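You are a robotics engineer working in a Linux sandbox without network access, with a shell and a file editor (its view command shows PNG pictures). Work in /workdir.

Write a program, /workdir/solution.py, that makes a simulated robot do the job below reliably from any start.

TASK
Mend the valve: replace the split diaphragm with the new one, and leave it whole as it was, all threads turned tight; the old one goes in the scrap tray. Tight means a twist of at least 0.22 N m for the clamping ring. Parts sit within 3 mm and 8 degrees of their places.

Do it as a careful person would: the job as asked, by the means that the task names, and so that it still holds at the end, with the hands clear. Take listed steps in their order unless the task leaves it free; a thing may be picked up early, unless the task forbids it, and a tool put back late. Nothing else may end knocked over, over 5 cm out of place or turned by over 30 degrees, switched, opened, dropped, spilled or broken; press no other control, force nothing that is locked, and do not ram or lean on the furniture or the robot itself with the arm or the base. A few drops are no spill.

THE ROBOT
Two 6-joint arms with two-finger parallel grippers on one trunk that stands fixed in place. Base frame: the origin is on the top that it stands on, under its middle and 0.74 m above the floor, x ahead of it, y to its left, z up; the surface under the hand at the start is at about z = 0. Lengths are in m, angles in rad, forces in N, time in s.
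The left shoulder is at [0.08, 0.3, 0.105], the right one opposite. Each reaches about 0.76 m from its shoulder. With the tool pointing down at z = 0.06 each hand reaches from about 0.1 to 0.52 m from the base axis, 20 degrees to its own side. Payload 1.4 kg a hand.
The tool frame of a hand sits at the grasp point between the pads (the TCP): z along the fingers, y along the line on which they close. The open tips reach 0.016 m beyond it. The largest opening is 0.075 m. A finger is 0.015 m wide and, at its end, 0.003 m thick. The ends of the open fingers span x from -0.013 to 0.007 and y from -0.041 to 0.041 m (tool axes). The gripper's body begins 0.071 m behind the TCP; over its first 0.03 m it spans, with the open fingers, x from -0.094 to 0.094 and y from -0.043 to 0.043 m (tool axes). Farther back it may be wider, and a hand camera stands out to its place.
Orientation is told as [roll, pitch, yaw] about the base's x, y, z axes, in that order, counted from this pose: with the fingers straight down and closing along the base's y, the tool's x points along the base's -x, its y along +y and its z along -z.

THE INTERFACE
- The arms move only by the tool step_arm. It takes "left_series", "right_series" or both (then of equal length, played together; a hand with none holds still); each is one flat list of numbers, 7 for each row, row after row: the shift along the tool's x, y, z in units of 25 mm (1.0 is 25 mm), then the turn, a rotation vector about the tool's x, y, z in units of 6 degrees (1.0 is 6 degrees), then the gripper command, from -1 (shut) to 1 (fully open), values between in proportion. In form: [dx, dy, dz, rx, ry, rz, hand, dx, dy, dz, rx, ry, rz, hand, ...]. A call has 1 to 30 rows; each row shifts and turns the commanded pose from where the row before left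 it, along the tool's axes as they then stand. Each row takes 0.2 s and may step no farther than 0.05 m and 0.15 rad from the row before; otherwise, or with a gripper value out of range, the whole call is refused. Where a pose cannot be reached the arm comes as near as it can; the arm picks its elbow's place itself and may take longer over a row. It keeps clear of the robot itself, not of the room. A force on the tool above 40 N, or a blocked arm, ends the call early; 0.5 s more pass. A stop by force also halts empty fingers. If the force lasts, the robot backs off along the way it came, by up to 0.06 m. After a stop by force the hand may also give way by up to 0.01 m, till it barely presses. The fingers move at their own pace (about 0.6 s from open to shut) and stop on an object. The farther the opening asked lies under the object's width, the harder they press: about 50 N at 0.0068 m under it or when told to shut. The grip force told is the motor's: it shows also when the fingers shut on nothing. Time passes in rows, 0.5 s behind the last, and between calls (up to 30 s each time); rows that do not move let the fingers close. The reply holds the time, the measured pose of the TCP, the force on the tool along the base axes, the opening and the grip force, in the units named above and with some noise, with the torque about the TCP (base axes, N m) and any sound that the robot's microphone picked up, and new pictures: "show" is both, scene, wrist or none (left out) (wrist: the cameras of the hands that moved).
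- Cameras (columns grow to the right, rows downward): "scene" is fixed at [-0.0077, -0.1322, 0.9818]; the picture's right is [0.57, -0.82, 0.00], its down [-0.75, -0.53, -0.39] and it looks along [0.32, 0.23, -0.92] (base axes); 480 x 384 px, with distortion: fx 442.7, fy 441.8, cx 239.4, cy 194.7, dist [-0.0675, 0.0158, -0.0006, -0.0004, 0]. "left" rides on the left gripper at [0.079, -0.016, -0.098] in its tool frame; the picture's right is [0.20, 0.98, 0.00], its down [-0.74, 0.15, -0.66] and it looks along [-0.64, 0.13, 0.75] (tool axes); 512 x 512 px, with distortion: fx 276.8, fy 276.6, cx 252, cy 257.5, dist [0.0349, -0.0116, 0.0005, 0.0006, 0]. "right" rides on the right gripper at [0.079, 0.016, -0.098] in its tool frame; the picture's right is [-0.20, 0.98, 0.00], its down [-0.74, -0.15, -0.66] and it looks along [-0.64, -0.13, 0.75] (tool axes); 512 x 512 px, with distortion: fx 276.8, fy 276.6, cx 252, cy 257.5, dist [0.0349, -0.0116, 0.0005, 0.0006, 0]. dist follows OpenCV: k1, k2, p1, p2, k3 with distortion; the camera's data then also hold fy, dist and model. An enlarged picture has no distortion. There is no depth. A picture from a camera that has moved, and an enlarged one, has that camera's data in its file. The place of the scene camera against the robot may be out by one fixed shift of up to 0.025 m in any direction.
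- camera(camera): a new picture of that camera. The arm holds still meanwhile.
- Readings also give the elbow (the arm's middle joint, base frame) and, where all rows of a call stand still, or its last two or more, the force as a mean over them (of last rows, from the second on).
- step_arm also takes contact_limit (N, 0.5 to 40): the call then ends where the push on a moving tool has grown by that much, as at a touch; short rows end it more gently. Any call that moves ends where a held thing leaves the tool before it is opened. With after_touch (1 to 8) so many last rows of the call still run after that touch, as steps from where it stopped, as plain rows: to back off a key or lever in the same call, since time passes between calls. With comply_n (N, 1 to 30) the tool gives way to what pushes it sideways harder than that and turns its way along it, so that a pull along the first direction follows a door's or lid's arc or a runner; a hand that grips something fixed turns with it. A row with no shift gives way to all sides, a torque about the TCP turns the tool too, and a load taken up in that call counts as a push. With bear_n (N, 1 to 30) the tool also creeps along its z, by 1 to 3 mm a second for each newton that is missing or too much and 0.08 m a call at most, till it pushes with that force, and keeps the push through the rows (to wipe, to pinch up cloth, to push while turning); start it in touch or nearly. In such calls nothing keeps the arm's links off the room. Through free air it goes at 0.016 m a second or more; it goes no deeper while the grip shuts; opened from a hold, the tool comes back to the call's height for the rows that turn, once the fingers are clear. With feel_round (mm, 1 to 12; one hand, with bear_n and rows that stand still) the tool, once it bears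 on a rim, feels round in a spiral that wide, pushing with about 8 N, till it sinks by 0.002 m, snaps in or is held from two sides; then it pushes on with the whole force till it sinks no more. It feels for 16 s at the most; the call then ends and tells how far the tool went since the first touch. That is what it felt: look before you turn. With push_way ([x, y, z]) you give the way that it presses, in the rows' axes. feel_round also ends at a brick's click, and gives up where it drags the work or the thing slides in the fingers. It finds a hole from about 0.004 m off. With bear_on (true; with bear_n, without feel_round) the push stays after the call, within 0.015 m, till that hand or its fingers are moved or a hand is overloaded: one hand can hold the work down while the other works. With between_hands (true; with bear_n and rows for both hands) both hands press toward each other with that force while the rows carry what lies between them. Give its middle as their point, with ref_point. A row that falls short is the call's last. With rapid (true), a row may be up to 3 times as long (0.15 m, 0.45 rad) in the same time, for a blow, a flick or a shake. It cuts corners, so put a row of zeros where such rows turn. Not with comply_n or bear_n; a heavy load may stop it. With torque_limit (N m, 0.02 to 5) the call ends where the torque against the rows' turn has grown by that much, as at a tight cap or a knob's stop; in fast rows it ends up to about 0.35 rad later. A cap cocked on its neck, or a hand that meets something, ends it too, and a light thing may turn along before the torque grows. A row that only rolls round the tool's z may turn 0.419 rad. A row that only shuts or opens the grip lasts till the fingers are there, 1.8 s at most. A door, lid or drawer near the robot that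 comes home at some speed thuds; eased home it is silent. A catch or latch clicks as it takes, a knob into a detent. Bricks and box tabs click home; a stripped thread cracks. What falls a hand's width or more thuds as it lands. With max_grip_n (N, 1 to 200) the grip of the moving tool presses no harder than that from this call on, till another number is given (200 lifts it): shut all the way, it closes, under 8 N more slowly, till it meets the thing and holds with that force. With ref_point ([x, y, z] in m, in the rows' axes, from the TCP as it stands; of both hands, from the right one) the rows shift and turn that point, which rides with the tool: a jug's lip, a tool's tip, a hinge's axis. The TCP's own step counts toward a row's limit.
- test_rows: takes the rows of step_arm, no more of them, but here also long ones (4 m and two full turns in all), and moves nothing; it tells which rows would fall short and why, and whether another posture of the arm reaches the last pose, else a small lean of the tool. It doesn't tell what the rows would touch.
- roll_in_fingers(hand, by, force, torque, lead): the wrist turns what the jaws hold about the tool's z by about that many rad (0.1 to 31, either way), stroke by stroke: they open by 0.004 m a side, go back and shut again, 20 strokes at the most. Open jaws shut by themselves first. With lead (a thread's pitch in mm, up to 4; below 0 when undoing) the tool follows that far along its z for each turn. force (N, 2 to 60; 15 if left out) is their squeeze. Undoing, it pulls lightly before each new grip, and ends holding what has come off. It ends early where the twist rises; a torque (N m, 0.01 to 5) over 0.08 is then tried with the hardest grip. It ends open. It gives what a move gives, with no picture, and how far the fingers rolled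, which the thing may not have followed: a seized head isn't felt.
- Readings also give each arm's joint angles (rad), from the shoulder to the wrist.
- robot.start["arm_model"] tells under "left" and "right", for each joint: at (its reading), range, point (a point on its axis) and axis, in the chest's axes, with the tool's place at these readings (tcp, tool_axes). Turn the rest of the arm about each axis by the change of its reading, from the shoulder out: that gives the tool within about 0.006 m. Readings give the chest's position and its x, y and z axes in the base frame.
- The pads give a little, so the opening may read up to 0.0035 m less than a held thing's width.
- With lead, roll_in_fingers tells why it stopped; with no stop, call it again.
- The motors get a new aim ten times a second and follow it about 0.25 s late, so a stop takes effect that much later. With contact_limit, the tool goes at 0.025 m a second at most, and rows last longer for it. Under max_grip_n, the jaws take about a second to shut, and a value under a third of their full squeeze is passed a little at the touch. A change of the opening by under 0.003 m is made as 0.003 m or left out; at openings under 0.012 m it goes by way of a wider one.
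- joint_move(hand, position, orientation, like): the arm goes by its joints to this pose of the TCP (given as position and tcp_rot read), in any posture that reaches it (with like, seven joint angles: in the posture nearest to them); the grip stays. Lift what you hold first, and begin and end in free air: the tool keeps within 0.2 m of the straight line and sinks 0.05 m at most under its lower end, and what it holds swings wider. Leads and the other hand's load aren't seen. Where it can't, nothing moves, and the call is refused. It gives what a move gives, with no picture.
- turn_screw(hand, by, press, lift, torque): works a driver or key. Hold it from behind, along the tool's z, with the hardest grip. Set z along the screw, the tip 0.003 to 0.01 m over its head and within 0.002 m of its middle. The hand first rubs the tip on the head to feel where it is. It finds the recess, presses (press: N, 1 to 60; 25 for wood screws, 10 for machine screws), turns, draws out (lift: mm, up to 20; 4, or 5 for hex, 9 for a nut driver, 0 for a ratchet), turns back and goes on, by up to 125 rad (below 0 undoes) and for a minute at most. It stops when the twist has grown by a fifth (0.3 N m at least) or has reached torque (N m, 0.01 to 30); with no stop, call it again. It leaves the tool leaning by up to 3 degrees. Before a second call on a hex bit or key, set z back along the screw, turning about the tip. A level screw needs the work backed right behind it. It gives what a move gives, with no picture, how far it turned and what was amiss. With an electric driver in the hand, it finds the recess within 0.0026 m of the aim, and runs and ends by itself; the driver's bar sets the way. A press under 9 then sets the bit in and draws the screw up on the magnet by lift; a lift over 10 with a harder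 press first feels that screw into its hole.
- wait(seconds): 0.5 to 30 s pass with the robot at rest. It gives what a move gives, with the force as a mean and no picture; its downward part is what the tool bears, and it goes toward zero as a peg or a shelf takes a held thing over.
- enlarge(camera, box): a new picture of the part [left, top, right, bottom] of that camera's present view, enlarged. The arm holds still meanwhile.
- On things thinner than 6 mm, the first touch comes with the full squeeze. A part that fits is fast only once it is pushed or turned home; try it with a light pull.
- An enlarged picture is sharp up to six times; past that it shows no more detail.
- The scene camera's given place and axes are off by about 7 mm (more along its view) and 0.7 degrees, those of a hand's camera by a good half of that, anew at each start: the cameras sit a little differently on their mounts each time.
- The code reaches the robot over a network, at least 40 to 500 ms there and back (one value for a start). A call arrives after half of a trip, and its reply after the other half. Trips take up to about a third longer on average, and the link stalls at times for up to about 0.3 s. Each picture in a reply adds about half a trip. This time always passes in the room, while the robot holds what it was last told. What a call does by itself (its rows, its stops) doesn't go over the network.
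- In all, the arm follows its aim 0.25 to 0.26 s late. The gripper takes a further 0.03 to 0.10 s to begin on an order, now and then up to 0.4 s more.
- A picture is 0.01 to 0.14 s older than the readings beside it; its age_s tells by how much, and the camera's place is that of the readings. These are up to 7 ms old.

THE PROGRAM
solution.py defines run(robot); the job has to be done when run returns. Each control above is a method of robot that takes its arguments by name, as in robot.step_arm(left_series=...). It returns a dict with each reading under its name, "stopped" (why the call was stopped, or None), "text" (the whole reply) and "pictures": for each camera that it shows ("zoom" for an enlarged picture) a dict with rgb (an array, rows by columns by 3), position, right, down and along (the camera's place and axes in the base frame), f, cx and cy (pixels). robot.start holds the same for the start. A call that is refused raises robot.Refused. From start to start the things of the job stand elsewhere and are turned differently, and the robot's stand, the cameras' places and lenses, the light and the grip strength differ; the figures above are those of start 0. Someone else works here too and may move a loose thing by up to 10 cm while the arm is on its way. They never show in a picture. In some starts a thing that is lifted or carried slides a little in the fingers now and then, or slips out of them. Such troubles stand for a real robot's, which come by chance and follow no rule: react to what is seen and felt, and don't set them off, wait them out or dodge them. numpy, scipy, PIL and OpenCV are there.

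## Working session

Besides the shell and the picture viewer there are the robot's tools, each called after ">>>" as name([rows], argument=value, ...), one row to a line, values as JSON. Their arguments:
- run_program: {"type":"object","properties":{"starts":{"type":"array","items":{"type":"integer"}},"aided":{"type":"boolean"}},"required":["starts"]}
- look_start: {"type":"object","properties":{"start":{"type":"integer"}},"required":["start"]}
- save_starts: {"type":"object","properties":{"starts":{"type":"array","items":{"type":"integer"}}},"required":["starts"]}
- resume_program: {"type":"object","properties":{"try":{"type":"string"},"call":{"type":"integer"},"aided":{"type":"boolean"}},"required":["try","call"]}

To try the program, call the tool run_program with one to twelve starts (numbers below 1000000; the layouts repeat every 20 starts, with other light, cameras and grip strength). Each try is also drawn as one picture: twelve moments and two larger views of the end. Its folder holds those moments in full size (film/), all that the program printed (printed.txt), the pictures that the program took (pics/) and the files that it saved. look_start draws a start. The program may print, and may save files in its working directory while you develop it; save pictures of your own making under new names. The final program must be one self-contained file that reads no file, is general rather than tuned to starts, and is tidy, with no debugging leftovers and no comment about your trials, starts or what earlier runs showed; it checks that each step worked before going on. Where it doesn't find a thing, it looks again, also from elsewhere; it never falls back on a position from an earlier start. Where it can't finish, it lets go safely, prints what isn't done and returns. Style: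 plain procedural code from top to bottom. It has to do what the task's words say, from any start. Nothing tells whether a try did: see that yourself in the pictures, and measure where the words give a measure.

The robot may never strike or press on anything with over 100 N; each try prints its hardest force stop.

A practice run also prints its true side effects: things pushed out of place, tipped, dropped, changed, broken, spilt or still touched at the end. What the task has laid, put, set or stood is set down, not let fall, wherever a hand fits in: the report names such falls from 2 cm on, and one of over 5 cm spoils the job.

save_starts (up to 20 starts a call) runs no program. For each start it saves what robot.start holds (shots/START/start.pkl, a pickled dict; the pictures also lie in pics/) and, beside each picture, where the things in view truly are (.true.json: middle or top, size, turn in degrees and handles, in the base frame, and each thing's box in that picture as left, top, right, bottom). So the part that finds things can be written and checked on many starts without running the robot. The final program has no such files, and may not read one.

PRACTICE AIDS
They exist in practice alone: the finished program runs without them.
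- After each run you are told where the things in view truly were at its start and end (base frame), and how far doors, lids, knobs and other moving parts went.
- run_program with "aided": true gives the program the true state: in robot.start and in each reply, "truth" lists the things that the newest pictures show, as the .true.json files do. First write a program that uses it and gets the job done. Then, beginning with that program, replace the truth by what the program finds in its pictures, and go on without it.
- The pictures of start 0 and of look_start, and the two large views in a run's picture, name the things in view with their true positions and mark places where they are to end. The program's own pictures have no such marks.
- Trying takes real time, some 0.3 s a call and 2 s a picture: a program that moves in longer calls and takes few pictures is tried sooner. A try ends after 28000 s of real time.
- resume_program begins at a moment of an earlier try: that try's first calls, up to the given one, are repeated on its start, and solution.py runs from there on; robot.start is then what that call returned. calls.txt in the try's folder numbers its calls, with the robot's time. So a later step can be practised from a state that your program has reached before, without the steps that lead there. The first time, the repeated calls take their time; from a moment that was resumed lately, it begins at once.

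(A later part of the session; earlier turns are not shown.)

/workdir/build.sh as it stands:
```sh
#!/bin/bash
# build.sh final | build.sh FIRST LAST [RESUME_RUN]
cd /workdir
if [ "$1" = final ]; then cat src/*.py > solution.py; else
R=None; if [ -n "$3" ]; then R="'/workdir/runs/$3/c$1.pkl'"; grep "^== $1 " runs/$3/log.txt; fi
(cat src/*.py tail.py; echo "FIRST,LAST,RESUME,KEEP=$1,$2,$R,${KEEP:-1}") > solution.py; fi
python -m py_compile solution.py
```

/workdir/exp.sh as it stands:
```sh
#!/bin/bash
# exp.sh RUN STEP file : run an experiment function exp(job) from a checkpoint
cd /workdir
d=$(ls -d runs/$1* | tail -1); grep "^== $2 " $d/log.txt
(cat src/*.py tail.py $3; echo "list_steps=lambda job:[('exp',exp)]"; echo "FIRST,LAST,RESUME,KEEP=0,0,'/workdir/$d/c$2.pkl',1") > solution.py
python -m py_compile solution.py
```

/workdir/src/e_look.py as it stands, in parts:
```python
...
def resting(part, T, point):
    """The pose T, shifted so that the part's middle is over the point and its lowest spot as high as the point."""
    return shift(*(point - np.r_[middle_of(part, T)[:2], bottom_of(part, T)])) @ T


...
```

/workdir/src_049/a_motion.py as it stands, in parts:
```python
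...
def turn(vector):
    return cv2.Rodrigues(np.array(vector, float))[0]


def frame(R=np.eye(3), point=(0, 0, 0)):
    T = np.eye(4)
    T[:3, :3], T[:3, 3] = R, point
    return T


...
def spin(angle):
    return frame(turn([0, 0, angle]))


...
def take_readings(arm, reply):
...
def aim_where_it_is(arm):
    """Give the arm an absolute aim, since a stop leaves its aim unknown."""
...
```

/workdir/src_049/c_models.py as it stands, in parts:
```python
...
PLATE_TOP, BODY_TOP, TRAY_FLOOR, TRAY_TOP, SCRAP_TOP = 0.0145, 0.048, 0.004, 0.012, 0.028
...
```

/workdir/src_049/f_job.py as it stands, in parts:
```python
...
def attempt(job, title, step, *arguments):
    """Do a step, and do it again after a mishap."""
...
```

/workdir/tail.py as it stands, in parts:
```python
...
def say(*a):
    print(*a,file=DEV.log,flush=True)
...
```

View /workdir/v/s206b.png

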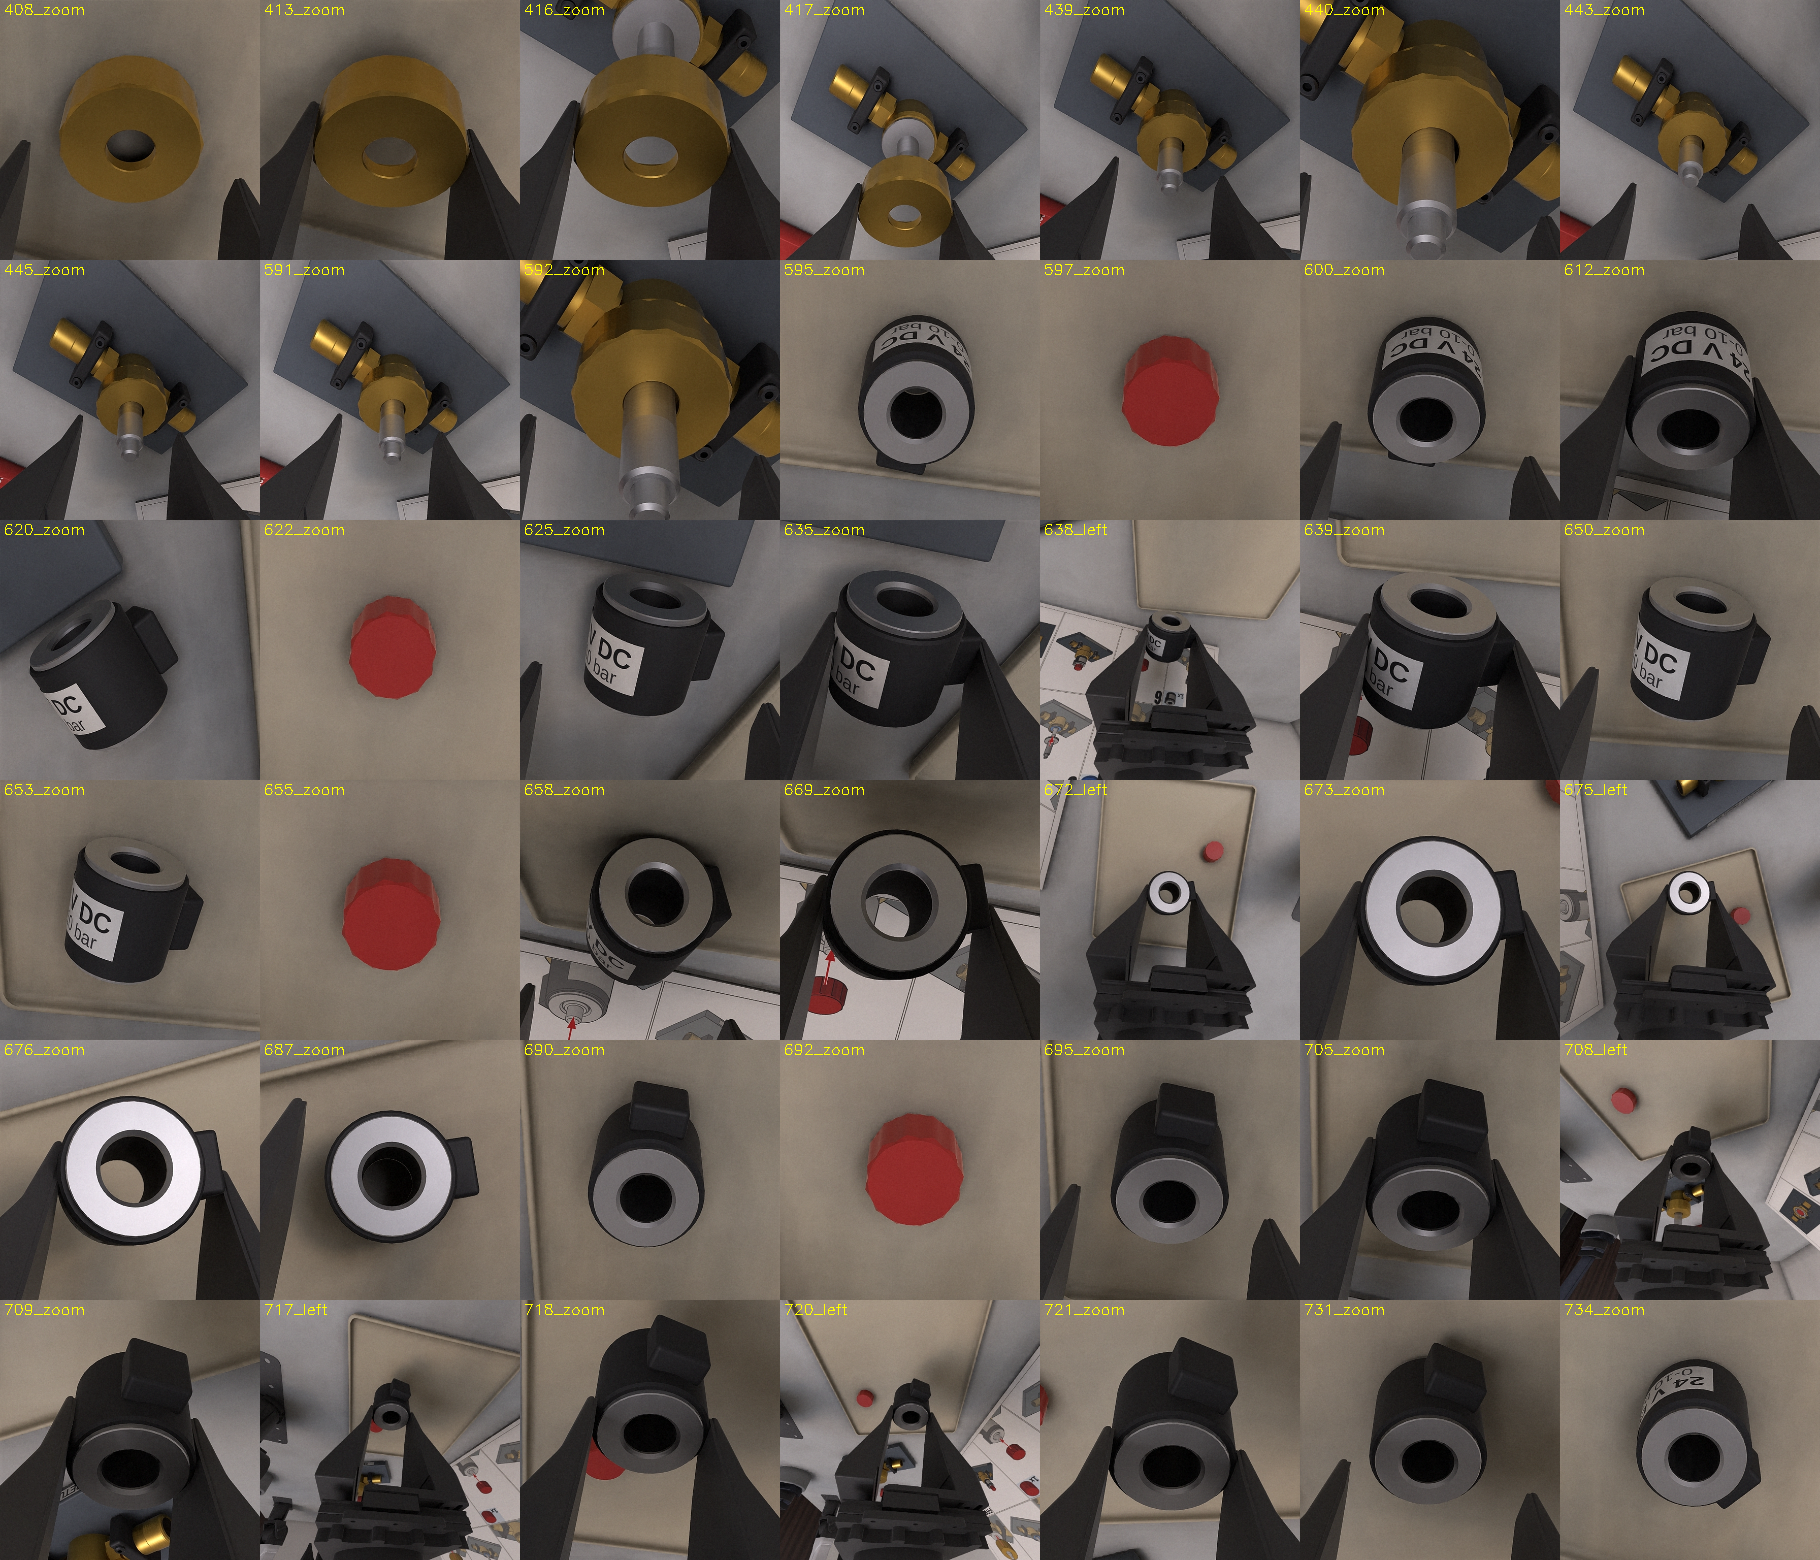

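```bash
cd /workdir && cat > /tmp/x2.py <<'E'
_steps=list_steps
def exp(job):
    arm=job.arm
    take_readings(arm,arm.robot.start); aim_where_it_is(arm)
    job.cap.pose=resting(job.cap,spin(2.0)@frame(turn([1.47,0,0])),np.array([0.248,0.277,TRAY_FLOOR]))
    for step in _steps(job)[7:]:
        say('== ',step[0]); attempt(job,*step)
E
./exp.sh 052_start320 7 /tmp/x2.py
```

```text
== 7 take the coil off call 88 real 108
```

>>> resume_program(try="051_start320", call=115)

```text
start 320: the program ran to its end; ended at 1367 s after 576 calls; force stops 0; side effects: none; picture: runs/054_start320/film.png
truly, at the start (base frame, m): returned valve body middle [0.198, 0.054, 0.024], turned -145.0 degrees; new diaphragm middle [0.281, 0.202, 0.019], turned 41.0 degrees; solenoid coil middle [0.2, 0.051, 0.077], turned -145.0 degrees; clamping ring middle [0.198, 0.054, 0.049], turned -145.0 degrees; coil cap middle [0.198, 0.054, 0.104], turned -145.0 degrees; scrap tray top [0.306, -0.139, 0.004], turned -61.0 degrees; valve repair tray middle [0.298, 0.293, 0.006], turned -94.0 degrees; scrap tray middle [0.306, -0.139, 0.014], turned -61.0 degrees; solenoid valve leaflet middle [0.603, 0.131, 0.133], turned -94.0 degrees
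truly, at the end (base frame, m): returned valve body middle [0.198, 0.054, 0.024], turned -145.0 degrees; solenoid coil middle [0.2, 0.051, 0.077], turned -145.0 degrees; clamping ring middle [0.198, 0.054, 0.049], turned -127.0 degrees; coil cap middle [0.198, 0.054, 0.104], turned -35.0 degrees; split diaphragm middle [0.283, -0.127, 0.018], turned -148.0 degrees; scrap tray top [0.306, -0.139, 0.004], turned -61.0 degrees; valve repair tray middle [0.298, 0.293, 0.006], turned -94.0 degrees; solenoid valve leaflet middle [0.603, 0.131, 0.133], turned -94.0 degrees; scrap tray middle [0.306, -0.139, 0.014], turned -61.0 degrees
Looking for the ring: it is not seen where it was
The ring was turned tight with 0.35 N m.
calls 664 real 697
```

```bash
cd /workdir && rm -rf src_054 && cp -r src src_054 && ./build.sh final && grep -cE "open\(|pickle|truth|exec\(" solution.py; md5sum solution.py
```

```text
0
6d620ad3605b985d6e5ed51c1a3d7456  solution.py
```

>>> run_program(starts=[400,401,402,403,404,405,406,407,408,409,410,411])

```text
start 400: the program ran to its end; ended at 1175 s after 594 calls; force stops 0; side effects: none; picture: runs/055_start400/film.png
truly, at the start (base frame, m): returned valve body middle [0.198, 0.054, 0.024], turned -145.0 degrees; new diaphragm middle [0.281, 0.202, 0.019], turned 41.0 degrees; solenoid coil middle [0.2, 0.051, 0.077], turned -145.0 degrees; clamping ring middle [0.198, 0.054, 0.049], turned -145.0 degrees; coil cap middle [0.198, 0.054, 0.104], turned -145.0 degrees; scrap tray top [0.306, -0.139, 0.004], turned -61.0 degrees; valve repair tray middle [0.298, 0.293, 0.006], turned -94.0 degrees; scrap tray middle [0.306, -0.139, 0.014], turned -61.0 degrees; solenoid valve leaflet middle [0.603,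 0.131, 0.133], turned -94.0 degrees
truly, at the end (base frame, m): returned valve body middle [0.198, 0.054, 0.024], turned -145.0 degrees; solenoid coil middle [0.2, 0.052, 0.077], turned -145.0 degrees; clamping ring middle [0.198, 0.054, 0.049], turned -122.0 degrees; coil cap middle [0.198, 0.055, 0.104], turned -144.0 degrees; split diaphragm middle [0.283, -0.127, 0.018], turned -148.0 degrees; scrap tray top [0.306, -0.139, 0.004], turned -61.0 degrees; valve repair tray middle [0.298, 0.293, 0.006], turned -94.0 degrees; solenoid valve leaflet middle [0.603, 0.131, 0.133], turned -94.0 degrees; scrap tray middle [0.306, -0.139, 0.014], turned -61.0 degrees
The ring was turned tight with 0.34 N m.
The valve is mended.

start 401: the program ran to its end; ended at 1157 s after 575 calls; force stops 0; side effects: none; picture: runs/055_start401/film.png
truly, at the start (base frame, m): returned valve body middle [0.281, 0.124, 0.024], turned -76.0 degrees; new diaphragm middle [0.325, 0.375, 0.019], turned 85.0 degrees; solenoid coil middle [0.284, 0.125, 0.077], turned -76.0 degrees; clamping ring middle [0.281, 0.124, 0.049], turned -76.0 degrees; coil cap middle [0.281, 0.124, 0.104], turned -76.0 degrees; scrap tray top [0.339, -0.08, 0.004], turned -82.0 degrees; valve repair tray middle [0.303, 0.4, 0.006], turned -78.0 degrees; scrap tray middle [0.339, -0.08, 0.014], turned -82.0 degrees; solenoid valve leaflet middle [0.579, 0.09, 0.133], turned -80.0 degrees
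truly, at the end (base frame, m): returned valve body middle [0.281, 0.124, 0.024], turned -76.0 degrees; solenoid coil middle [0.284, 0.125, 0.077], turned -76.0 degrees; clamping ring middle [0.281, 0.124, 0.049], turned -54.0 degrees; coil cap middle [0.281, 0.124, 0.104], turned -76.0 degrees; split diaphragm middle [0.323, -0.057, 0.018], turned -91.0 degrees; scrap tray top [0.339, -0.08, 0.004], turned -82.0 degrees; valve repair tray middle [0.303, 0.4, 0.006], turned -78.0 degrees; solenoid valve leaflet middle [0.579, 0.09, 0.133], turned -80.0 degrees; scrap tray middle [0.339, -0.08, 0.014], turned -82.0 degrees
The ring was turned tight with 0.36 N m.
The valve is mended.

start 402: the program ran to its end; ended at 1302 s after 567 calls; force stops 0; side effects: none; picture: runs/055_start402/film.png
truly, at the start (base frame, m): returned valve body middle [0.223, 0.108, 0.024], turned -63.0 degrees; new diaphragm middle [0.285, 0.361, 0.019], turned 56.0 degrees; solenoid coil middle [0.226, 0.11, 0.077], turned -63.0 degrees; clamping ring middle [0.223, 0.108, 0.049], turned -63.0 degrees; coil cap middle [0.223, 0.108, 0.104], turned -63.0 degrees; scrap tray top [0.369, -0.112, 0.004], turned -109.0 degrees; valve repair tray middle [0.317, 0.378, 0.006], turned -98.0 degrees; solenoid valve leaflet middle [0.587, 0.232, 0.133], turned -95.0 degrees; scrap tray middle [0.369, -0.112, 0.014], turned -109.0 degrees
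truly, at the end (base frame, m): returned valve body middle [0.223, 0.108, 0.024], turned -63.0 degrees; solenoid coil middle [0.226, 0.11, 0.077], turned -64.0 degrees; clamping ring middle [0.223, 0.108, 0.049], turned -41.0 degrees; coil cap middle [0.222, 0.108, 0.104], turned -62.0 degrees; split diaphragm middle [0.363, -0.086, 0.018], turned -65.0 degrees; scrap tray top [0.369, -0.112, 0.004], turned -109.0 degrees; valve repair tray middle [0.317, 0.378, 0.006], turned -98.0 degrees; solenoid valve leaflet middle [0.587, 0.232, 0.133], turned -95.0 degrees; scrap tray middle [0.369, -0.112, 0.014], turned -109.0 degrees
The ring was turned tight with 0.34 N m.
The valve is mended.

start 403: the program ran to its end; ended at 1076 s after 565 calls; force stops 0; side effects: none; picture: runs/055_start403/film.png
truly, at the start (base frame, m): returned valve body middle [0.291, 0.114, 0.024], turned -105.0 degrees; new diaphragm middle [0.309, 0.26, 0.019], turned -44.0 degrees; solenoid coil middle [0.295, 0.113, 0.077], turned -105.0 degrees; clamping ring middle [0.291, 0.114, 0.049], turned -105.0 degrees; coil cap middle [0.291, 0.114, 0.104], turned -105.0 degrees; scrap tray top [0.334, -0.111, 0.004], turned -91.0 degrees; valve repair tray middle [0.337, 0.356, 0.006], turned -92.0 degrees; scrap tray middle [0.334, -0.111, 0.014], turned -91.0 degrees; solenoid valve leaflet middle [0.609, 0.058, 0.133], turned -89.0 degrees
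truly, at the end (base frame, m): returned valve body middle [0.291, 0.114, 0.024], turned -105.0 degrees; solenoid coil middle [0.294, 0.112, 0.077], turned -109.0 degrees; clamping ring middle [0.291, 0.114, 0.049], turned -91.0 degrees; coil cap middle [0.291, 0.113, 0.104], turned -105.0 degrees; split diaphragm middle [0.321, -0.09, 0.018], turned -122.0 degrees; scrap tray top [0.334, -0.111, 0.004], turned -91.0 degrees; valve repair tray middle [0.337, 0.356, 0.006], turned -92.0 degrees; scrap tray middle [0.334, -0.111, 0.014], turned -91.0 degrees; solenoid valve leaflet middle [0.609, 0.058, 0.133], turned -89.0 degrees
The ring was turned tight with 0.34 N m.
The valve is mended.

start 404: the program ran to its end; ended at 1278 s after 589 calls; force stops 0; side effects: none; picture: runs/055_start404/film.png
truly, at the start (base frame, m): returned valve body middle [0.343, 0.201, 0.024], turned -115.0 degrees; new diaphragm middle [0.32, 0.403, 0.019], turned 50.0 degrees; solenoid coil middle [0.347, 0.199, 0.077], turned -115.0 degrees; clamping ring middle [0.343, 0.201, 0.049], turned -115.0 degrees; coil cap middle [0.343, 0.201, 0.104], turned -115.0 degrees; valve repair tray middle [0.342, 0.496, 0.006], turned -104.0 degrees; solenoid valve leaflet middle [0.626, 0.174, 0.133], turned -89.0 degrees; scrap tray middle [0.361, -0.027, 0.014], turned -58.0 degrees
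truly, at the end (base frame, m): returned valve body middle [0.343, 0.201, 0.024], turned -115.0 degrees; core tube middle [0.344, 0.2, 0.077], turned -120.0 degrees; solenoid coil middle [0.346, 0.199, 0.077], turned -116.0 degrees; clamping ring middle [0.343, 0.201, 0.049], turned -95.0 degrees; coil cap middle [0.344, 0.2, 0.104], turned -116.0 degrees; split diaphragm middle [0.333, -0.012, 0.018], turned -145.0 degrees; scrap tray top [0.361, -0.027, 0.004], turned -58.0 degrees; valve repair tray middle [0.342, 0.496, 0.006], turned -104.0 degrees; solenoid valve leaflet middle [0.626, 0.174, 0.133], turned -89.0 degrees; scrap tray middle [0.361, -0.027, 0.014], turned -58.0 degrees
Looking for the coil: it is not seen where it was
The ring was turned tight with 0.36 N m.
The valve is mended.

start 405: the program ran to its end; ended at 1165 s after 605 calls; force stops 0; side effects: none; picture: runs/055_start405/film.png
truly, at the start (base frame, m): returned valve body middle [0.354, 0.085, 0.024], turned -95.0 degrees; new diaphragm middle [0.334, 0.234, 0.019], turned -91.0 degrees; solenoid coil middle [0.358, 0.084, 0.077], turned -95.0 degrees; clamping ring middle [0.354, 0.085, 0.049], turned -95.0 degrees; coil cap middle [0.354, 0.085, 0.104], turned -95.0 degrees; scrap tray top [0.315, -0.194, 0.004], turned -95.0 degrees; valve repair tray middle [0.33, 0.324, 0.006], turned -96.0 degrees; scrap tray middle [0.315, -0.194, 0.014], turned -95.0 degrees; solenoid valve leaflet middle [0.565, 0.15, 0.133], turned -90.0 degrees
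truly, at the end (base frame, m): returned valve body middle [0.354, 0.084, 0.024], turned -95.0 degrees; solenoid coil middle [0.357, 0.084, 0.077], turned -96.0 degrees; clamping ring middle [0.354, 0.084, 0.049], turned 86.0 degrees; coil cap middle [0.354, 0.084, 0.104], turned -95.0 degrees; split diaphragm middle [0.309, -0.177, 0.018], turned -121.0 degrees; scrap tray top [0.316, -0.196, 0.004], turned -95.0 degrees; valve repair tray middle [0.33, 0.324, 0.006], turned -96.0 degrees; scrap tray middle [0.316, -0.196, 0.014], turned -95.0 degrees; solenoid valve leaflet middle [0.565, 0.15, 0.133], turned -90.0 degrees
Looking for the new diaphragm: it is not seen where it was
The ring was turned tight with 0.34 N m.
The valve is mended.

start 406: the program ran to its end; ended at 1114 s after 584 calls; force stops 0; side effects: none; picture: runs/055_start406/film.png
truly, at the start (base frame, m): returned valve body middle [0.274, 0.144, 0.024], turned -148.0 degrees; new diaphragm middle [0.307, 0.296, 0.019], turned -154.0 degrees; solenoid coil middle [0.276, 0.141, 0.077], turned -148.0 degrees; clamping ring middle [0.274, 0.144, 0.049], turned -148.0 degrees; coil cap middle [0.274, 0.144, 0.104], turned -148.0 degrees; scrap tray top [0.358, -0.106, 0.004], turned -62.0 degrees; solenoid valve leaflet middle [0.564, 0.286, 0.133], turned -88.0 degrees; valve repair tray middle [0.294, 0.393, 0.006], turned -76.0 degrees; scrap tray middle [0.358, -0.106, 0.014], turned -62.0 degrees
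truly, at the end (base frame, m): returned valve body middle [0.274, 0.144, 0.024], turned -148.0 degrees; solenoid coil middle [0.275, 0.141, 0.077], turned -148.0 degrees; clamping ring middle [0.274, 0.144, 0.049], turned -124.0 degrees; coil cap middle [0.274, 0.144, 0.104], turned -147.0 degrees; split diaphragm middle [0.338, -0.096, 0.018], turned -167.0 degrees; scrap tray top [0.358, -0.106, 0.004], turned -62.0 degrees; valve repair tray middle [0.294, 0.393, 0.006], turned -76.0 degrees; solenoid valve leaflet middle [0.564, 0.286, 0.133], turned -88.0 degrees; scrap tray middle [0.358, -0.106, 0.014], turned -62.0 degrees
The ring was turned tight with 0.33 N m.
The valve is mended.

start 407: the program ran to its end; ended at 1323 s after 604 calls; force stops 0; side effects: none; picture: runs/055_start407/film.png
truly, at the start (base frame, m): returned valve body middle [0.276, 0.147, 0.024], turned -145.0 degrees; new diaphragm middle [0.305, 0.415, 0.019], turned 134.0 degrees; solenoid coil middle [0.278, 0.144, 0.077], turned -145.0 degrees; clamping ring middle [0.276, 0.147, 0.049], turned -145.0 degrees; coil cap middle [0.276, 0.147, 0.104], turned -145.0 degrees; scrap tray top [0.312, -0.077, 0.004], turned -109.0 degrees; solenoid valve leaflet middle [0.583, 0.154, 0.133], turned -80.0 degrees; valve repair tray middle [0.295, 0.467, 0.006], turned -79.0 degrees; scrap tray middle [0.312, -0.077, 0.014], turned -109.0 degrees
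truly, at the end (base frame, m): returned valve body middle [0.276, 0.147, 0.024], turned -145.0 degrees; solenoid coil middle [0.277, 0.144, 0.077], turned -147.0 degrees; clamping ring middle [0.276, 0.147, 0.049], turned -130.0 degrees; coil cap middle [0.276, 0.147, 0.104], turned -153.0 degrees; split diaphragm middle [0.306, -0.051, 0.018], turned -164.0 degrees; scrap tray top [0.312, -0.077, 0.004], turned -109.0 degrees; valve repair tray middle [0.295, 0.467, 0.006], turned -79.0 degrees; solenoid valve leaflet middle [0.583, 0.154, 0.133], turned -80.0 degrees; scrap tray middle [0.312, -0.077, 0.014], turned -109.0 degrees
The ring was turned tight with 0.39 N m.
Trying to put the cap on: it is not seen where it was
Looking for the cap: it is not seen where it was
The valve is mended.

start 408: the program ran to its end; ended at 1324 s after 614 calls; force stops 0; side effects: none; picture: runs/055_start408/film.png
truly, at the start (base frame, m): returned valve body middle [0.409, 0.169, 0.024], turned -108.0 degrees; new diaphragm middle [0.314, 0.411, 0.019], turned 49.0 degrees; solenoid coil middle [0.413, 0.168, 0.077], turned -108.0 degrees; clamping ring middle [0.409, 0.169, 0.049], turned -108.0 degrees; coil cap middle [0.409, 0.169, 0.104], turned -108.0 degrees; scrap tray top [0.34, -0.099, 0.004], turned -119.0 degrees; valve repair tray middle [0.337, 0.448, 0.006], turned -77.0 degrees; solenoid valve leaflet middle [0.611, 0.213, 0.133], turned -87.0 degrees; scrap tray middle [0.34, -0.099, 0.014], turned -119.0 degrees
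truly, at the end (base frame, m): returned valve body middle [0.409, 0.169, 0.024], turned -108.0 degrees; solenoid coil middle [0.412, 0.168, 0.077], turned -106.0 degrees; clamping ring middle [0.409, 0.169, 0.049], turned -88.0 degrees; coil cap middle [0.409, 0.169, 0.104], turned -100.0 degrees; split diaphragm middle [0.342, -0.073, 0.018], turned -140.0 degrees; scrap tray top [0.34, -0.099, 0.004], turned -119.0 degrees; valve repair tray middle [0.337, 0.448, 0.006], turned -77.0 degrees; solenoid valve leaflet middle [0.611, 0.213, 0.133], turned -87.0 degrees; scrap tray middle [0.34, -0.099, 0.014], turned -119.0 degrees
Trying to take the cap off: stopped in row 7 (left hand): the held thing left the tool; the commanded pose is now the measured one
The ring was turned tight with 0.34 N m.
The valve is mended.

start 409: the program ran to its end; ended at 1235 s after 594 calls; force stops 0; side effects: none; picture: runs/055_start409/film.png
truly, at the start (base frame, m): returned valve body middle [0.235, 0.01, 0.024], turned -48.0 degrees; new diaphragm middle [0.307, 0.174, 0.019], turned -63.0 degrees; solenoid coil middle [0.238, 0.013, 0.077], turned -48.0 degrees; clamping ring middle [0.235, 0.01, 0.049], turned -48.0 degrees; coil cap middle [0.235, 0.01, 0.104], turned -48.0 degrees; scrap tray top [0.256, -0.246, 0.004], turned -71.0 degrees; valve repair tray middle [0.299, 0.258, 0.006], turned -87.0 degrees; scrap tray middle [0.256, -0.246, 0.014], turned -71.0 degrees; solenoid valve leaflet middle [0.537, 0.123, 0.133], turned -88.0 degrees
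truly, at the end (base frame, m): returned valve body middle [0.235, 0.01, 0.024], turned -48.0 degrees; solenoid coil middle [0.237, 0.013, 0.077], turned -48.0 degrees; clamping ring middle [0.235, 0.01, 0.049], turned -27.0 degrees; coil cap middle [0.234, 0.011, 0.104], turned -49.0 degrees; split diaphragm middle [0.247, -0.238, 0.018], turned -61.0 degrees; scrap tray top [0.258, -0.251, 0.004], turned -71.0 degrees; valve repair tray middle [0.299, 0.258, 0.006], turned -87.0 degrees; scrap tray middle [0.258, -0.251, 0.014], turned -71.0 degrees; solenoid valve leaflet middle [0.537, 0.123, 0.133], turned -88.0 degrees
The ring was turned tight with 0.34 N m.
The valve is mended.

start 410: the program ran to its end; ended at 1642 s after 673 calls; force stops 0; side effects: none; picture: runs/055_start410/film.png
truly, at the start (base frame, m): returned valve body middle [0.197, 0.073, 0.024], turned -39.0 degrees; new diaphragm middle [0.338, 0.365, 0.019], turned -37.0 degrees; solenoid coil middle [0.199, 0.076, 0.077], turned -39.0 degrees; clamping ring middle [0.197, 0.073, 0.049], turned -39.0 degrees; coil cap middle [0.197, 0.073, 0.104], turned -39.0 degrees; scrap tray top [0.374, -0.141, 0.004], turned -57.0 degrees; valve repair tray middle [0.367, 0.389, 0.006], turned -84.0 degrees; scrap tray middle [0.374, -0.141, 0.014], turned -57.0 degrees; solenoid valve leaflet middle [0.619, 0.131, 0.133], turned -93.0 degrees
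truly, at the end (base frame, m): returned valve body middle [0.196, 0.073, 0.024], turned -40.0 degrees; solenoid coil middle [0.198, 0.076, 0.077], turned -39.0 degrees; clamping ring middle [0.196, 0.073, 0.049], turned -22.0 degrees; coil cap middle [0.196, 0.073, 0.104], turned -40.0 degrees; split diaphragm middle [0.348, -0.132, 0.018], turned -37.0 degrees; scrap tray top [0.374, -0.141, 0.004], turned -57.0 degrees; valve repair tray middle [0.367, 0.389, 0.006], turned -84.0 degrees; solenoid valve leaflet middle [0.619, 0.131, 0.133], turned -93.0 degrees; scrap tray middle [0.374, -0.141, 0.014], turned -57.0 degrees
Trying to take the coil off: stopped in row 11 (left hand): the held thing left the tool; the commanded pose is now the measured one
Looking for the coil: it is not seen where it was
Looking for the coil: it is not seen where it was
The ring was turned tight with 0.34 N m.
The valve is mended.

start 411: the program ran to its end; ended at 1189 s after 630 calls; force stops 0; side effects: none; picture: runs/055_start411/film.png
truly, at the start (base frame, m): returned valve body middle [0.219, 0.066, 0.024], turned -133.0 degrees; new diaphragm middle [0.333, 0.329, 0.019], turned -8.0 degrees; solenoid coil middle [0.222, 0.064, 0.077], turned -133.0 degrees; clamping ring middle [0.219, 0.066, 0.049], turned -133.0 degrees; coil cap middle [0.219, 0.066, 0.104], turned -133.0 degrees; scrap tray top [0.297, -0.205, 0.004], turned -52.0 degrees; valve repair tray middle [0.353, 0.354, 0.006], turned -84.0 degrees; scrap tray middle [0.297, -0.205, 0.014], turned -52.0 degrees; solenoid valve leaflet middle [0.575, -0.014, 0.133], turned -91.0 degrees
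truly, at the end (base frame, m): returned valve body middle [0.22, 0.066, 0.024], turned -133.0 degrees; solenoid coil middle [0.222, 0.064, 0.077], turned -133.0 degrees; clamping ring middle [0.22, 0.066, 0.049], turned -85.0 degrees; coil cap middle [0.219, 0.066, 0.104], turned -132.0 degrees; split diaphragm middle [0.295, -0.184, 0.018], turned -142.0 degrees; scrap tray top [0.298, -0.207, 0.004], turned -52.0 degrees; valve repair tray middle [0.353, 0.354, 0.006], turned -84.0 degrees; scrap tray middle [0.298, -0.207, 0.014], turned -52.0 degrees; solenoid valve leaflet middle [0.575, -0.014, 0.133], turned -91.0 degrees
Trying to take the coil off: something is in the way
Trying to put the ring on: stopped in row 8 (left hand): the held thing left the tool; the commanded pose is now the measured one
The ring was turned tight with 0.35 N m.
The valve is mended.
```

>>> run_program(starts=[412,413,414,415,416,417,418,419,520,523,529,533])

```text
start 412: the program ran to its end; ended at 1411 s after 685 calls; force stops 0; side effects: none; picture: runs/056_start412/film.png
truly, at the start (base frame, m): returned valve body middle [0.23, 0.05, 0.024], turned -71.0 degrees; new diaphragm middle [0.366, 0.34, 0.019], turned -29.0 degrees; solenoid coil middle [0.234, 0.051, 0.077], turned -71.0 degrees; clamping ring middle [0.23, 0.05, 0.049], turned -71.0 degrees; coil cap middle [0.23, 0.05, 0.104], turned -71.0 degrees; scrap tray top [0.308, -0.209, 0.004], turned -102.0 degrees; valve repair tray middle [0.37, 0.362, 0.006], turned -82.0 degrees; scrap tray middle [0.308, -0.209, 0.014], turned -102.0 degrees; solenoid valve leaflet middle [0.588, -0.032, 0.133], turned -90.0 degrees
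truly, at the end (base frame, m): returned valve body middle [0.23, 0.05, 0.024], turned -71.0 degrees; core tube middle [0.23, 0.05, 0.077], turned -134.0 degrees; solenoid coil middle [0.233, 0.052, 0.077], turned -72.0 degrees; clamping ring middle [0.23, 0.05, 0.049], turned -51.0 degrees; coil cap middle [0.23, 0.05, 0.104], turned -71.0 degrees; split diaphragm middle [0.302, -0.191, 0.018], turned -80.0 degrees; scrap tray top [0.308, -0.21, 0.004], turned -102.0 degrees; valve repair tray middle [0.37, 0.362, 0.006], turned -82.0 degrees; scrap tray middle [0.308, -0.21, 0.014], turned -102.0 degrees
Trying to take the coil off: something is in the way
Trying to take the coil off: stopped in row 5 (left hand): the held thing left the tool; the commanded pose is now the measured one
Trying to put the core tube on: stopped in row 17 (left hand): the held thing left the tool; the commanded pose is now the measured one
Looking for the core tube: it is not seen where it was
The ring was turned tight with 0.33 N m.
The valve is mended.

start 413: the program ran to its end; ended at 1225 s after 611 calls; force stops 0; side effects: none; picture: runs/056_start413/film.png
truly, at the start (base frame, m): returned valve body middle [0.177, 0.068, 0.024], turned -38.0 degrees; new diaphragm middle [0.295, 0.333, 0.019], turned -117.0 degrees; solenoid coil middle [0.179, 0.071, 0.077], turned -38.0 degrees; clamping ring middle [0.177, 0.068, 0.049], turned -38.0 degrees; coil cap middle [0.177, 0.068, 0.104], turned -38.0 degrees; scrap tray top [0.31, -0.133, 0.004], turned -109.0 degrees; solenoid valve leaflet middle [0.522, 0.205, 0.133], turned -89.0 degrees; valve repair tray middle [0.295, 0.361, 0.006], turned -91.0 degrees; scrap tray middle [0.31, -0.133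, 0.014], turned -109.0 degrees
truly, at the end (base frame, m): returned valve body middle [0.177, 0.068, 0.024], turned -38.0 degrees; solenoid coil middle [0.179, 0.07, 0.077], turned -36.0 degrees; clamping ring middle [0.177, 0.068, 0.049], turned -15.0 degrees; coil cap middle [0.176, 0.068, 0.104], turned -38.0 degrees; split diaphragm middle [0.306, -0.104, 0.018], turned -33.0 degrees; scrap tray top [0.31, -0.133, 0.004], turned -109.0 degrees; valve repair tray middle [0.295, 0.361, 0.006], turned -91.0 degrees; solenoid valve leaflet middle [0.522, 0.205, 0.133], turned -89.0 degrees; scrap tray middle [0.31, -0.133, 0.014], turned -109.0 degrees
The ring was turned tight with 0.35 N m.
The valve is mended.

start 414: the program ran to its end; ended at 1096 s after 581 calls; force stops 0; side effects: none; picture: runs/056_start414/film.png
truly, at the start (base frame, m): returned valve body middle [0.341, 0.096, 0.024], turned -85.0 degrees; new diaphragm middle [0.24, 0.358, 0.019], turned 149.0 degrees; solenoid coil middle [0.344, 0.096, 0.077], turned -85.0 degrees; clamping ring middle [0.341, 0.096, 0.049], turned -85.0 degrees; coil cap middle [0.341, 0.096, 0.104], turned -85.0 degrees; scrap tray top [0.272, -0.145, 0.004], turned -102.0 degrees; valve repair tray middle [0.253, 0.367, 0.006], turned -99.0 degrees; scrap tray middle [0.272, -0.145, 0.014], turned -102.0 degrees; solenoid valve leaflet middle [0.536, 0.0, 0.133], turned -89.0 degrees
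truly, at the end (base frame, m): returned valve body middle [0.341, 0.096, 0.024], turned -85.0 degrees; solenoid coil middle [0.344, 0.096, 0.077], turned -87.0 degrees; clamping ring middle [0.341, 0.096, 0.049], turned -61.0 degrees; coil cap middle [0.341, 0.096, 0.104], turned -85.0 degrees; split diaphragm middle [0.264, -0.119, 0.018], turned -115.0 degrees; scrap tray top [0.272, -0.145, 0.004], turned -102.0 degrees; valve repair tray middle [0.253, 0.367, 0.006], turned -99.0 degrees; scrap tray middle [0.272, -0.145, 0.014], turned -102.0 degrees; solenoid valve leaflet middle [0.536, 0.0, 0.133], turned -89.0 degrees
The ring was turned tight with 0.34 N m.
The valve is mended.

start 415: the program ran to its end; ended at 1185 s after 572 calls; force stops 0; side effects: none; picture: runs/056_start415/film.png
truly, at the start (base frame, m): returned valve body middle [0.316, 0.151, 0.024], turned -137.0 degrees; new diaphragm middle [0.276, 0.41, 0.019], turned 140.0 degrees; solenoid coil middle [0.318, 0.149, 0.077], turned -137.0 degrees; clamping ring middle [0.316, 0.151, 0.049], turned -137.0 degrees; coil cap middle [0.316, 0.151, 0.104], turned -137.0 degrees; scrap tray top [0.321, -0.087, 0.004], turned -108.0 degrees; valve repair tray middle [0.283, 0.451, 0.006], turned -87.0 degrees; solenoid valve leaflet middle [0.548, 0.108, 0.133], turned -95.0 degrees; scrap tray middle [0.321, -0.087, 0.014], turned -108.0 degrees
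truly, at the end (base frame, m): returned valve body middle [0.316, 0.151, 0.024], turned -137.0 degrees; solenoid coil middle [0.317, 0.149, 0.077], turned -138.0 degrees; clamping ring middle [0.316, 0.151, 0.049], turned -112.0 degrees; coil cap middle [0.316, 0.151, 0.104], turned -137.0 degrees; split diaphragm middle [0.315, -0.059, 0.018], turned -160.0 degrees; scrap tray top [0.321, -0.087, 0.004], turned -108.0 degrees; valve repair tray middle [0.283, 0.451, 0.006], turned -87.0 degrees; solenoid valve leaflet middle [0.548, 0.108, 0.133], turned -95.0 degrees; scrap tray middle [0.321, -0.087, 0.014], turned -108.0 degrees
The ring was turned tight with 0.35 N m.
The valve is mended.

start 416: the program ran to its end; ended at 1573 s after 809 calls; force stops 0; side effects: none; picture: runs/056_start416/film.png
truly, at the start (base frame, m): returned valve body middle [0.402, 0.082, 0.024], turned -55.0 degrees; new diaphragm middle [0.258, 0.244, 0.019], turned -92.0 degrees; solenoid coil middle [0.405, 0.084, 0.077], turned -55.0 degrees; clamping ring middle [0.402, 0.082, 0.049], turned -55.0 degrees; coil cap middle [0.402, 0.082, 0.104], turned -55.0 degrees; scrap tray top [0.299, -0.141, 0.004], turned -118.0 degrees; valve repair tray middle [0.32, 0.323, 0.006], turned -92.0 degrees; scrap tray middle [0.299, -0.141, 0.014], turned -118.0 degrees; solenoid valve leaflet middle [0.622, 0.027, 0.133], turned -91.0 degrees
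truly, at the end (base frame, m): returned valve body middle [0.402, 0.082, 0.024], turned -55.0 degrees; solenoid coil middle [0.405, 0.085, 0.077], turned -54.0 degrees; clamping ring middle [0.402, 0.082, 0.049], turned -122.0 degrees; coil cap middle [0.402, 0.082, 0.104], turned -55.0 degrees; split diaphragm middle [0.297, -0.116, 0.018], turned -81.0 degrees; scrap tray top [0.299, -0.141, 0.004], turned -118.0 degrees; valve repair tray middle [0.32, 0.323, 0.006], turned -92.0 degrees; scrap tray middle [0.299, -0.141, 0.014], turned -118.0 degrees; solenoid valve leaflet middle [0.622, 0.027, 0.133], turned -91.0 degrees
The ring was turned tight with 0.34 N m.
The valve is mended.

start 417: the program ran to its end; ended at 1124 s after 568 calls; force stops 0; side effects: none; picture: runs/056_start417/film.png
truly, at the start (base frame, m): returned valve body middle [0.303, 0.153, 0.024], turned -41.0 degrees; new diaphragm middle [0.301, 0.459, 0.019], turned 143.0 degrees; solenoid coil middle [0.306, 0.155, 0.077], turned -41.0 degrees; clamping ring middle [0.303, 0.153, 0.049], turned -41.0 degrees; coil cap middle [0.303, 0.153, 0.104], turned -41.0 degrees; scrap tray top [0.331, -0.108, 0.004], turned -119.0 degrees; valve repair tray middle [0.328, 0.465, 0.006], turned -81.0 degrees; scrap tray middle [0.331, -0.108, 0.014], turned -119.0 degrees; solenoid valve leaflet middle [0.596, 0.143, 0.133], turned -96.0 degrees
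truly, at the end (base frame, m): returned valve body middle [0.303, 0.153, 0.024], turned -41.0 degrees; solenoid coil middle [0.305, 0.155, 0.077], turned -42.0 degrees; clamping ring middle [0.303, 0.153, 0.049], turned -22.0 degrees; coil cap middle [0.303, 0.153, 0.104], turned -42.0 degrees; split diaphragm middle [0.334, -0.084, 0.018], turned -64.0 degrees; scrap tray top [0.331, -0.108, 0.004], turned -119.0 degrees; valve repair tray middle [0.328, 0.465, 0.006], turned -81.0 degrees; solenoid valve leaflet middle [0.596, 0.143, 0.133], turned -96.0 degrees; scrap tray middle [0.331, -0.108, 0.014], turned -119.0 degrees
The ring was turned tight with 0.35 N m.
The valve is mended.

start 418: the program ran to its end; ended at 1207 s after 628 calls; force stops 0; side effects: none; picture: runs/056_start418/film.png
truly, at the start (base frame, m): returned valve body middle [0.275, 0.189, 0.024], turned -73.0 degrees; solenoid coil middle [0.279, 0.19, 0.077], turned -73.0 degrees; clamping ring middle [0.275, 0.189, 0.049], turned -73.0 degrees; coil cap middle [0.275, 0.189, 0.104], turned -73.0 degrees; scrap tray top [0.205, -0.057, 0.004], turned -114.0 degrees; solenoid valve leaflet middle [0.526, 0.219, 0.133], turned -89.0 degrees; valve repair tray middle [0.211, 0.483, 0.006], turned -95.0 degrees; scrap tray middle [0.205, -0.057, 0.014], turned -114.0 degrees
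truly, at the end (base frame, m): returned valve body middle [0.275, 0.189, 0.024], turned -73.0 degrees; core tube middle [0.275, 0.189, 0.077], turned -71.0 degrees; solenoid coil middle [0.278, 0.19, 0.077], turned -75.0 degrees; clamping ring middle [0.275, 0.189, 0.049], turned -50.0 degrees; coil cap middle [0.275, 0.189, 0.104], turned -171.0 degrees; split diaphragm middle [0.189, -0.081, 0.018], turned -118.0 degrees; scrap tray top [0.205, -0.057, 0.004], turned -114.0 degrees; solenoid valve leaflet middle [0.526, 0.219, 0.133], turned -89.0 degrees; valve repair tray middle [0.212, 0.483, 0.006], turned -95.0 degrees; scrap tray middle [0.205, -0.057, 0.014], turned -114.0 degrees
The ring was turned tight with 0.35 N m.
Trying to put the cap on: stopped in row 5 (left hand): the held thing left the tool; the commanded pose is now the measured one
Looking for the cap: it is not seen where it was
The valve is mended.

start 419: the program ran to its end; ended at 1319 s after 612 calls; force stops 0; side effects: none; picture: runs/056_start419/film.png
truly, at the start (base frame, m): returned valve body middle [0.348, 0.1, 0.024], turned -125.0 degrees; new diaphragm middle [0.337, 0.347, 0.019], turned 140.0 degrees; solenoid coil middle [0.351, 0.098, 0.077], turned -125.0 degrees; clamping ring middle [0.348, 0.1, 0.049], turned -125.0 degrees; coil cap middle [0.348, 0.1, 0.104], turned -125.0 degrees; valve repair tray middle [0.309, 0.382, 0.006], turned -79.0 degrees; solenoid valve leaflet middle [0.564, 0.168, 0.133], turned -92.0 degrees; scrap tray middle [0.332, -0.122, 0.014], turned -124.0 degrees
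truly, at the end (base frame, m): returned valve body middle [0.348, 0.1, 0.024], turned -125.0 degrees; solenoid coil middle [0.35, 0.098, 0.077], turned -126.0 degrees; clamping ring middle [0.348, 0.1, 0.049], turned -103.0 degrees; coil cap middle [0.347, 0.1, 0.104], turned -135.0 degrees; split diaphragm middle [0.336, -0.102, 0.018], turned -148.0 degrees; scrap tray top [0.332, -0.122, 0.004], turned -124.0 degrees; valve repair tray middle [0.309, 0.382, 0.006], turned -79.0 degrees; solenoid valve leaflet middle [0.564, 0.168, 0.133], turned -92.0 degrees; scrap tray middle [0.332, -0.122, 0.014], turned -124.0 degrees
The ring was turned tight with 0.36 N m.
Trying to put the cap on: stopped in row 4 (left hand): the held thing left the tool; the commanded pose is now the measured one
The valve is mended.

start 520: the program ran to its end; ended at 1171 s after 583 calls; force stops 0; side effects: none; picture: runs/056_start520/film.png
truly, at the start (base frame, m): returned valve body middle [0.198, 0.054, 0.024], turned -145.0 degrees; new diaphragm middle [0.281, 0.202, 0.019], turned 41.0 degrees; solenoid coil middle [0.2, 0.051, 0.077], turned -145.0 degrees; clamping ring middle [0.198, 0.054, 0.049], turned -145.0 degrees; coil cap middle [0.198, 0.054, 0.104], turned -145.0 degrees; scrap tray top [0.306, -0.139, 0.004], turned -61.0 degrees; valve repair tray middle [0.298, 0.293, 0.006], turned -94.0 degrees; scrap tray middle [0.306, -0.139, 0.014], turned -61.0 degrees; solenoid valve leaflet middle [0.603, 0.131, 0.133], turned -94.0 degrees
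truly, at the end (base frame, m): returned valve body middle [0.198, 0.054, 0.024], turned -145.0 degrees; solenoid coil middle [0.2, 0.051, 0.077], turned -144.0 degrees; clamping ring middle [0.198, 0.054, 0.049], turned -143.0 degrees; coil cap middle [0.198, 0.055, 0.104], turned -145.0 degrees; split diaphragm middle [0.28, -0.125, 0.018], turned -147.0 degrees; scrap tray top [0.306, -0.139, 0.004], turned -61.0 degrees; valve repair tray middle [0.298, 0.293, 0.006], turned -94.0 degrees; solenoid valve leaflet middle [0.603, 0.131, 0.133], turned -94.0 degrees; scrap tray middle [0.306, -0.139, 0.014], turned -61.0 degrees
The ring was turned tight with 0.39 N m.
The valve is mended.

start 523: the program ran to its end; ended at 1088 s after 597 calls; force stops 0; side effects: none; picture: runs/056_start523/film.png
truly, at the start (base frame, m): returned valve body middle [0.291, 0.114, 0.024], turned -105.0 degrees; new diaphragm middle [0.309, 0.26, 0.019], turned -44.0 degrees; solenoid coil middle [0.295, 0.113, 0.077], turned -105.0 degrees; clamping ring middle [0.291, 0.114, 0.049], turned -105.0 degrees; coil cap middle [0.291, 0.114, 0.104], turned -105.0 degrees; scrap tray top [0.334, -0.111, 0.004], turned -91.0 degrees; valve repair tray middle [0.337, 0.356, 0.006], turned -92.0 degrees; scrap tray middle [0.334, -0.111, 0.014], turned -91.0 degrees; solenoid valve leaflet middle [0.609, 0.058, 0.133], turned -89.0 degrees
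truly, at the end (base frame, m): returned valve body middle [0.291, 0.114, 0.024], turned -105.0 degrees; solenoid coil middle [0.295, 0.113, 0.077], turned -107.0 degrees; clamping ring middle [0.291, 0.114, 0.049], turned -82.0 degrees; coil cap middle [0.291, 0.113, 0.104], turned -105.0 degrees; split diaphragm middle [0.322, -0.09, 0.018], turned -123.0 degrees; scrap tray top [0.334, -0.111, 0.004], turned -91.0 degrees; valve repair tray middle [0.337, 0.356, 0.006], turned -92.0 degrees; scrap tray middle [0.334, -0.111, 0.014], turned -91.0 degrees; solenoid valve leaflet middle [0.609, 0.058, 0.133], turned -89.0 degrees
The ring was turned tight with 0.34 N m.
The valve is mended.

start 529: the program ran to its end; ended at 1187 s after 629 calls; force stops 0; side effects: none; picture: runs/056_start529/film.png
truly, at the start (base frame, m): returned valve body middle [0.235, 0.01, 0.024], turned -48.0 degrees; new diaphragm middle [0.307, 0.174, 0.019], turned -63.0 degrees; solenoid coil middle [0.238, 0.013, 0.077], turned -48.0 degrees; clamping ring middle [0.235, 0.01, 0.049], turned -48.0 degrees; coil cap middle [0.235, 0.01, 0.104], turned -48.0 degrees; scrap tray top [0.256, -0.246, 0.004], turned -71.0 degrees; valve repair tray middle [0.299, 0.258, 0.006], turned -87.0 degrees; scrap tray middle [0.256, -0.246, 0.014], turned -71.0 degrees; solenoid valve leaflet middle [0.537, 0.123, 0.133], turned -88.0 degrees
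truly, at the end (base frame, m): returned valve body middle [0.235, 0.01, 0.024], turned -48.0 degrees; solenoid coil middle [0.238, 0.013, 0.077], turned -48.0 degrees; clamping ring middle [0.235, 0.01, 0.049], turned -26.0 degrees; coil cap middle [0.235, 0.01, 0.104], turned -48.0 degrees; split diaphragm middle [0.241, -0.236, 0.018], turned -60.0 degrees; scrap tray top [0.257, -0.248, 0.004], turned -71.0 degrees; valve repair tray middle [0.299, 0.258, 0.006], turned -87.0 degrees; scrap tray middle [0.257, -0.248, 0.014], turned -71.0 degrees; solenoid valve leaflet middle [0.537, 0.123, 0.133], turned -88.0 degrees
Trying to put the split diaphragm in the scrap tray: the scrap tray was not where it had been
Trying to put the ring on: stopped in row 8 (left hand): the held thing left the tool; the commanded pose is now the measured one
The ring was turned tight with 0.34 N m.
Trying to put the coil on: stopped in row 8 (left hand): the held thing left the tool; the commanded pose is now the measured one
The valve is mended.

start 533: the program ran to its end; ended at 1112 s after 587 calls; force stops 0; side effects: none; picture: runs/056_start533/film.png
truly, at the start (base frame, m): returned valve body middle [0.177, 0.068, 0.024], turned -38.0 degrees; new diaphragm middle [0.295, 0.333, 0.019], turned -117.0 degrees; solenoid coil middle [0.179, 0.071, 0.077], turned -38.0 degrees; clamping ring middle [0.177, 0.068, 0.049], turned -38.0 degrees; coil cap middle [0.177, 0.068, 0.104], turned -38.0 degrees; scrap tray top [0.31, -0.133, 0.004], turned -109.0 degrees; solenoid valve leaflet middle [0.522, 0.205, 0.133], turned -89.0 degrees; valve repair tray middle [0.295, 0.361, 0.006], turned -91.0 degrees; scrap tray middle [0.31, -0.133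, 0.014], turned -109.0 degrees
truly, at the end (base frame, m): returned valve body middle [0.177, 0.068, 0.024], turned -38.0 degrees; solenoid coil middle [0.179, 0.071, 0.077], turned -35.0 degrees; clamping ring middle [0.177, 0.068, 0.049], turned -14.0 degrees; coil cap middle [0.176, 0.068, 0.104], turned -38.0 degrees; split diaphragm middle [0.308, -0.107, 0.018], turned -34.0 degrees; scrap tray top [0.31, -0.133, 0.004], turned -109.0 degrees; valve repair tray middle [0.295, 0.361, 0.006], turned -91.0 degrees; solenoid valve leaflet middle [0.522, 0.205, 0.133], turned -89.0 degrees; scrap tray middle [0.31, -0.133, 0.014], turned -109.0 degrees
The ring was turned tight with 0.35 N m.
The valve is mended.
```

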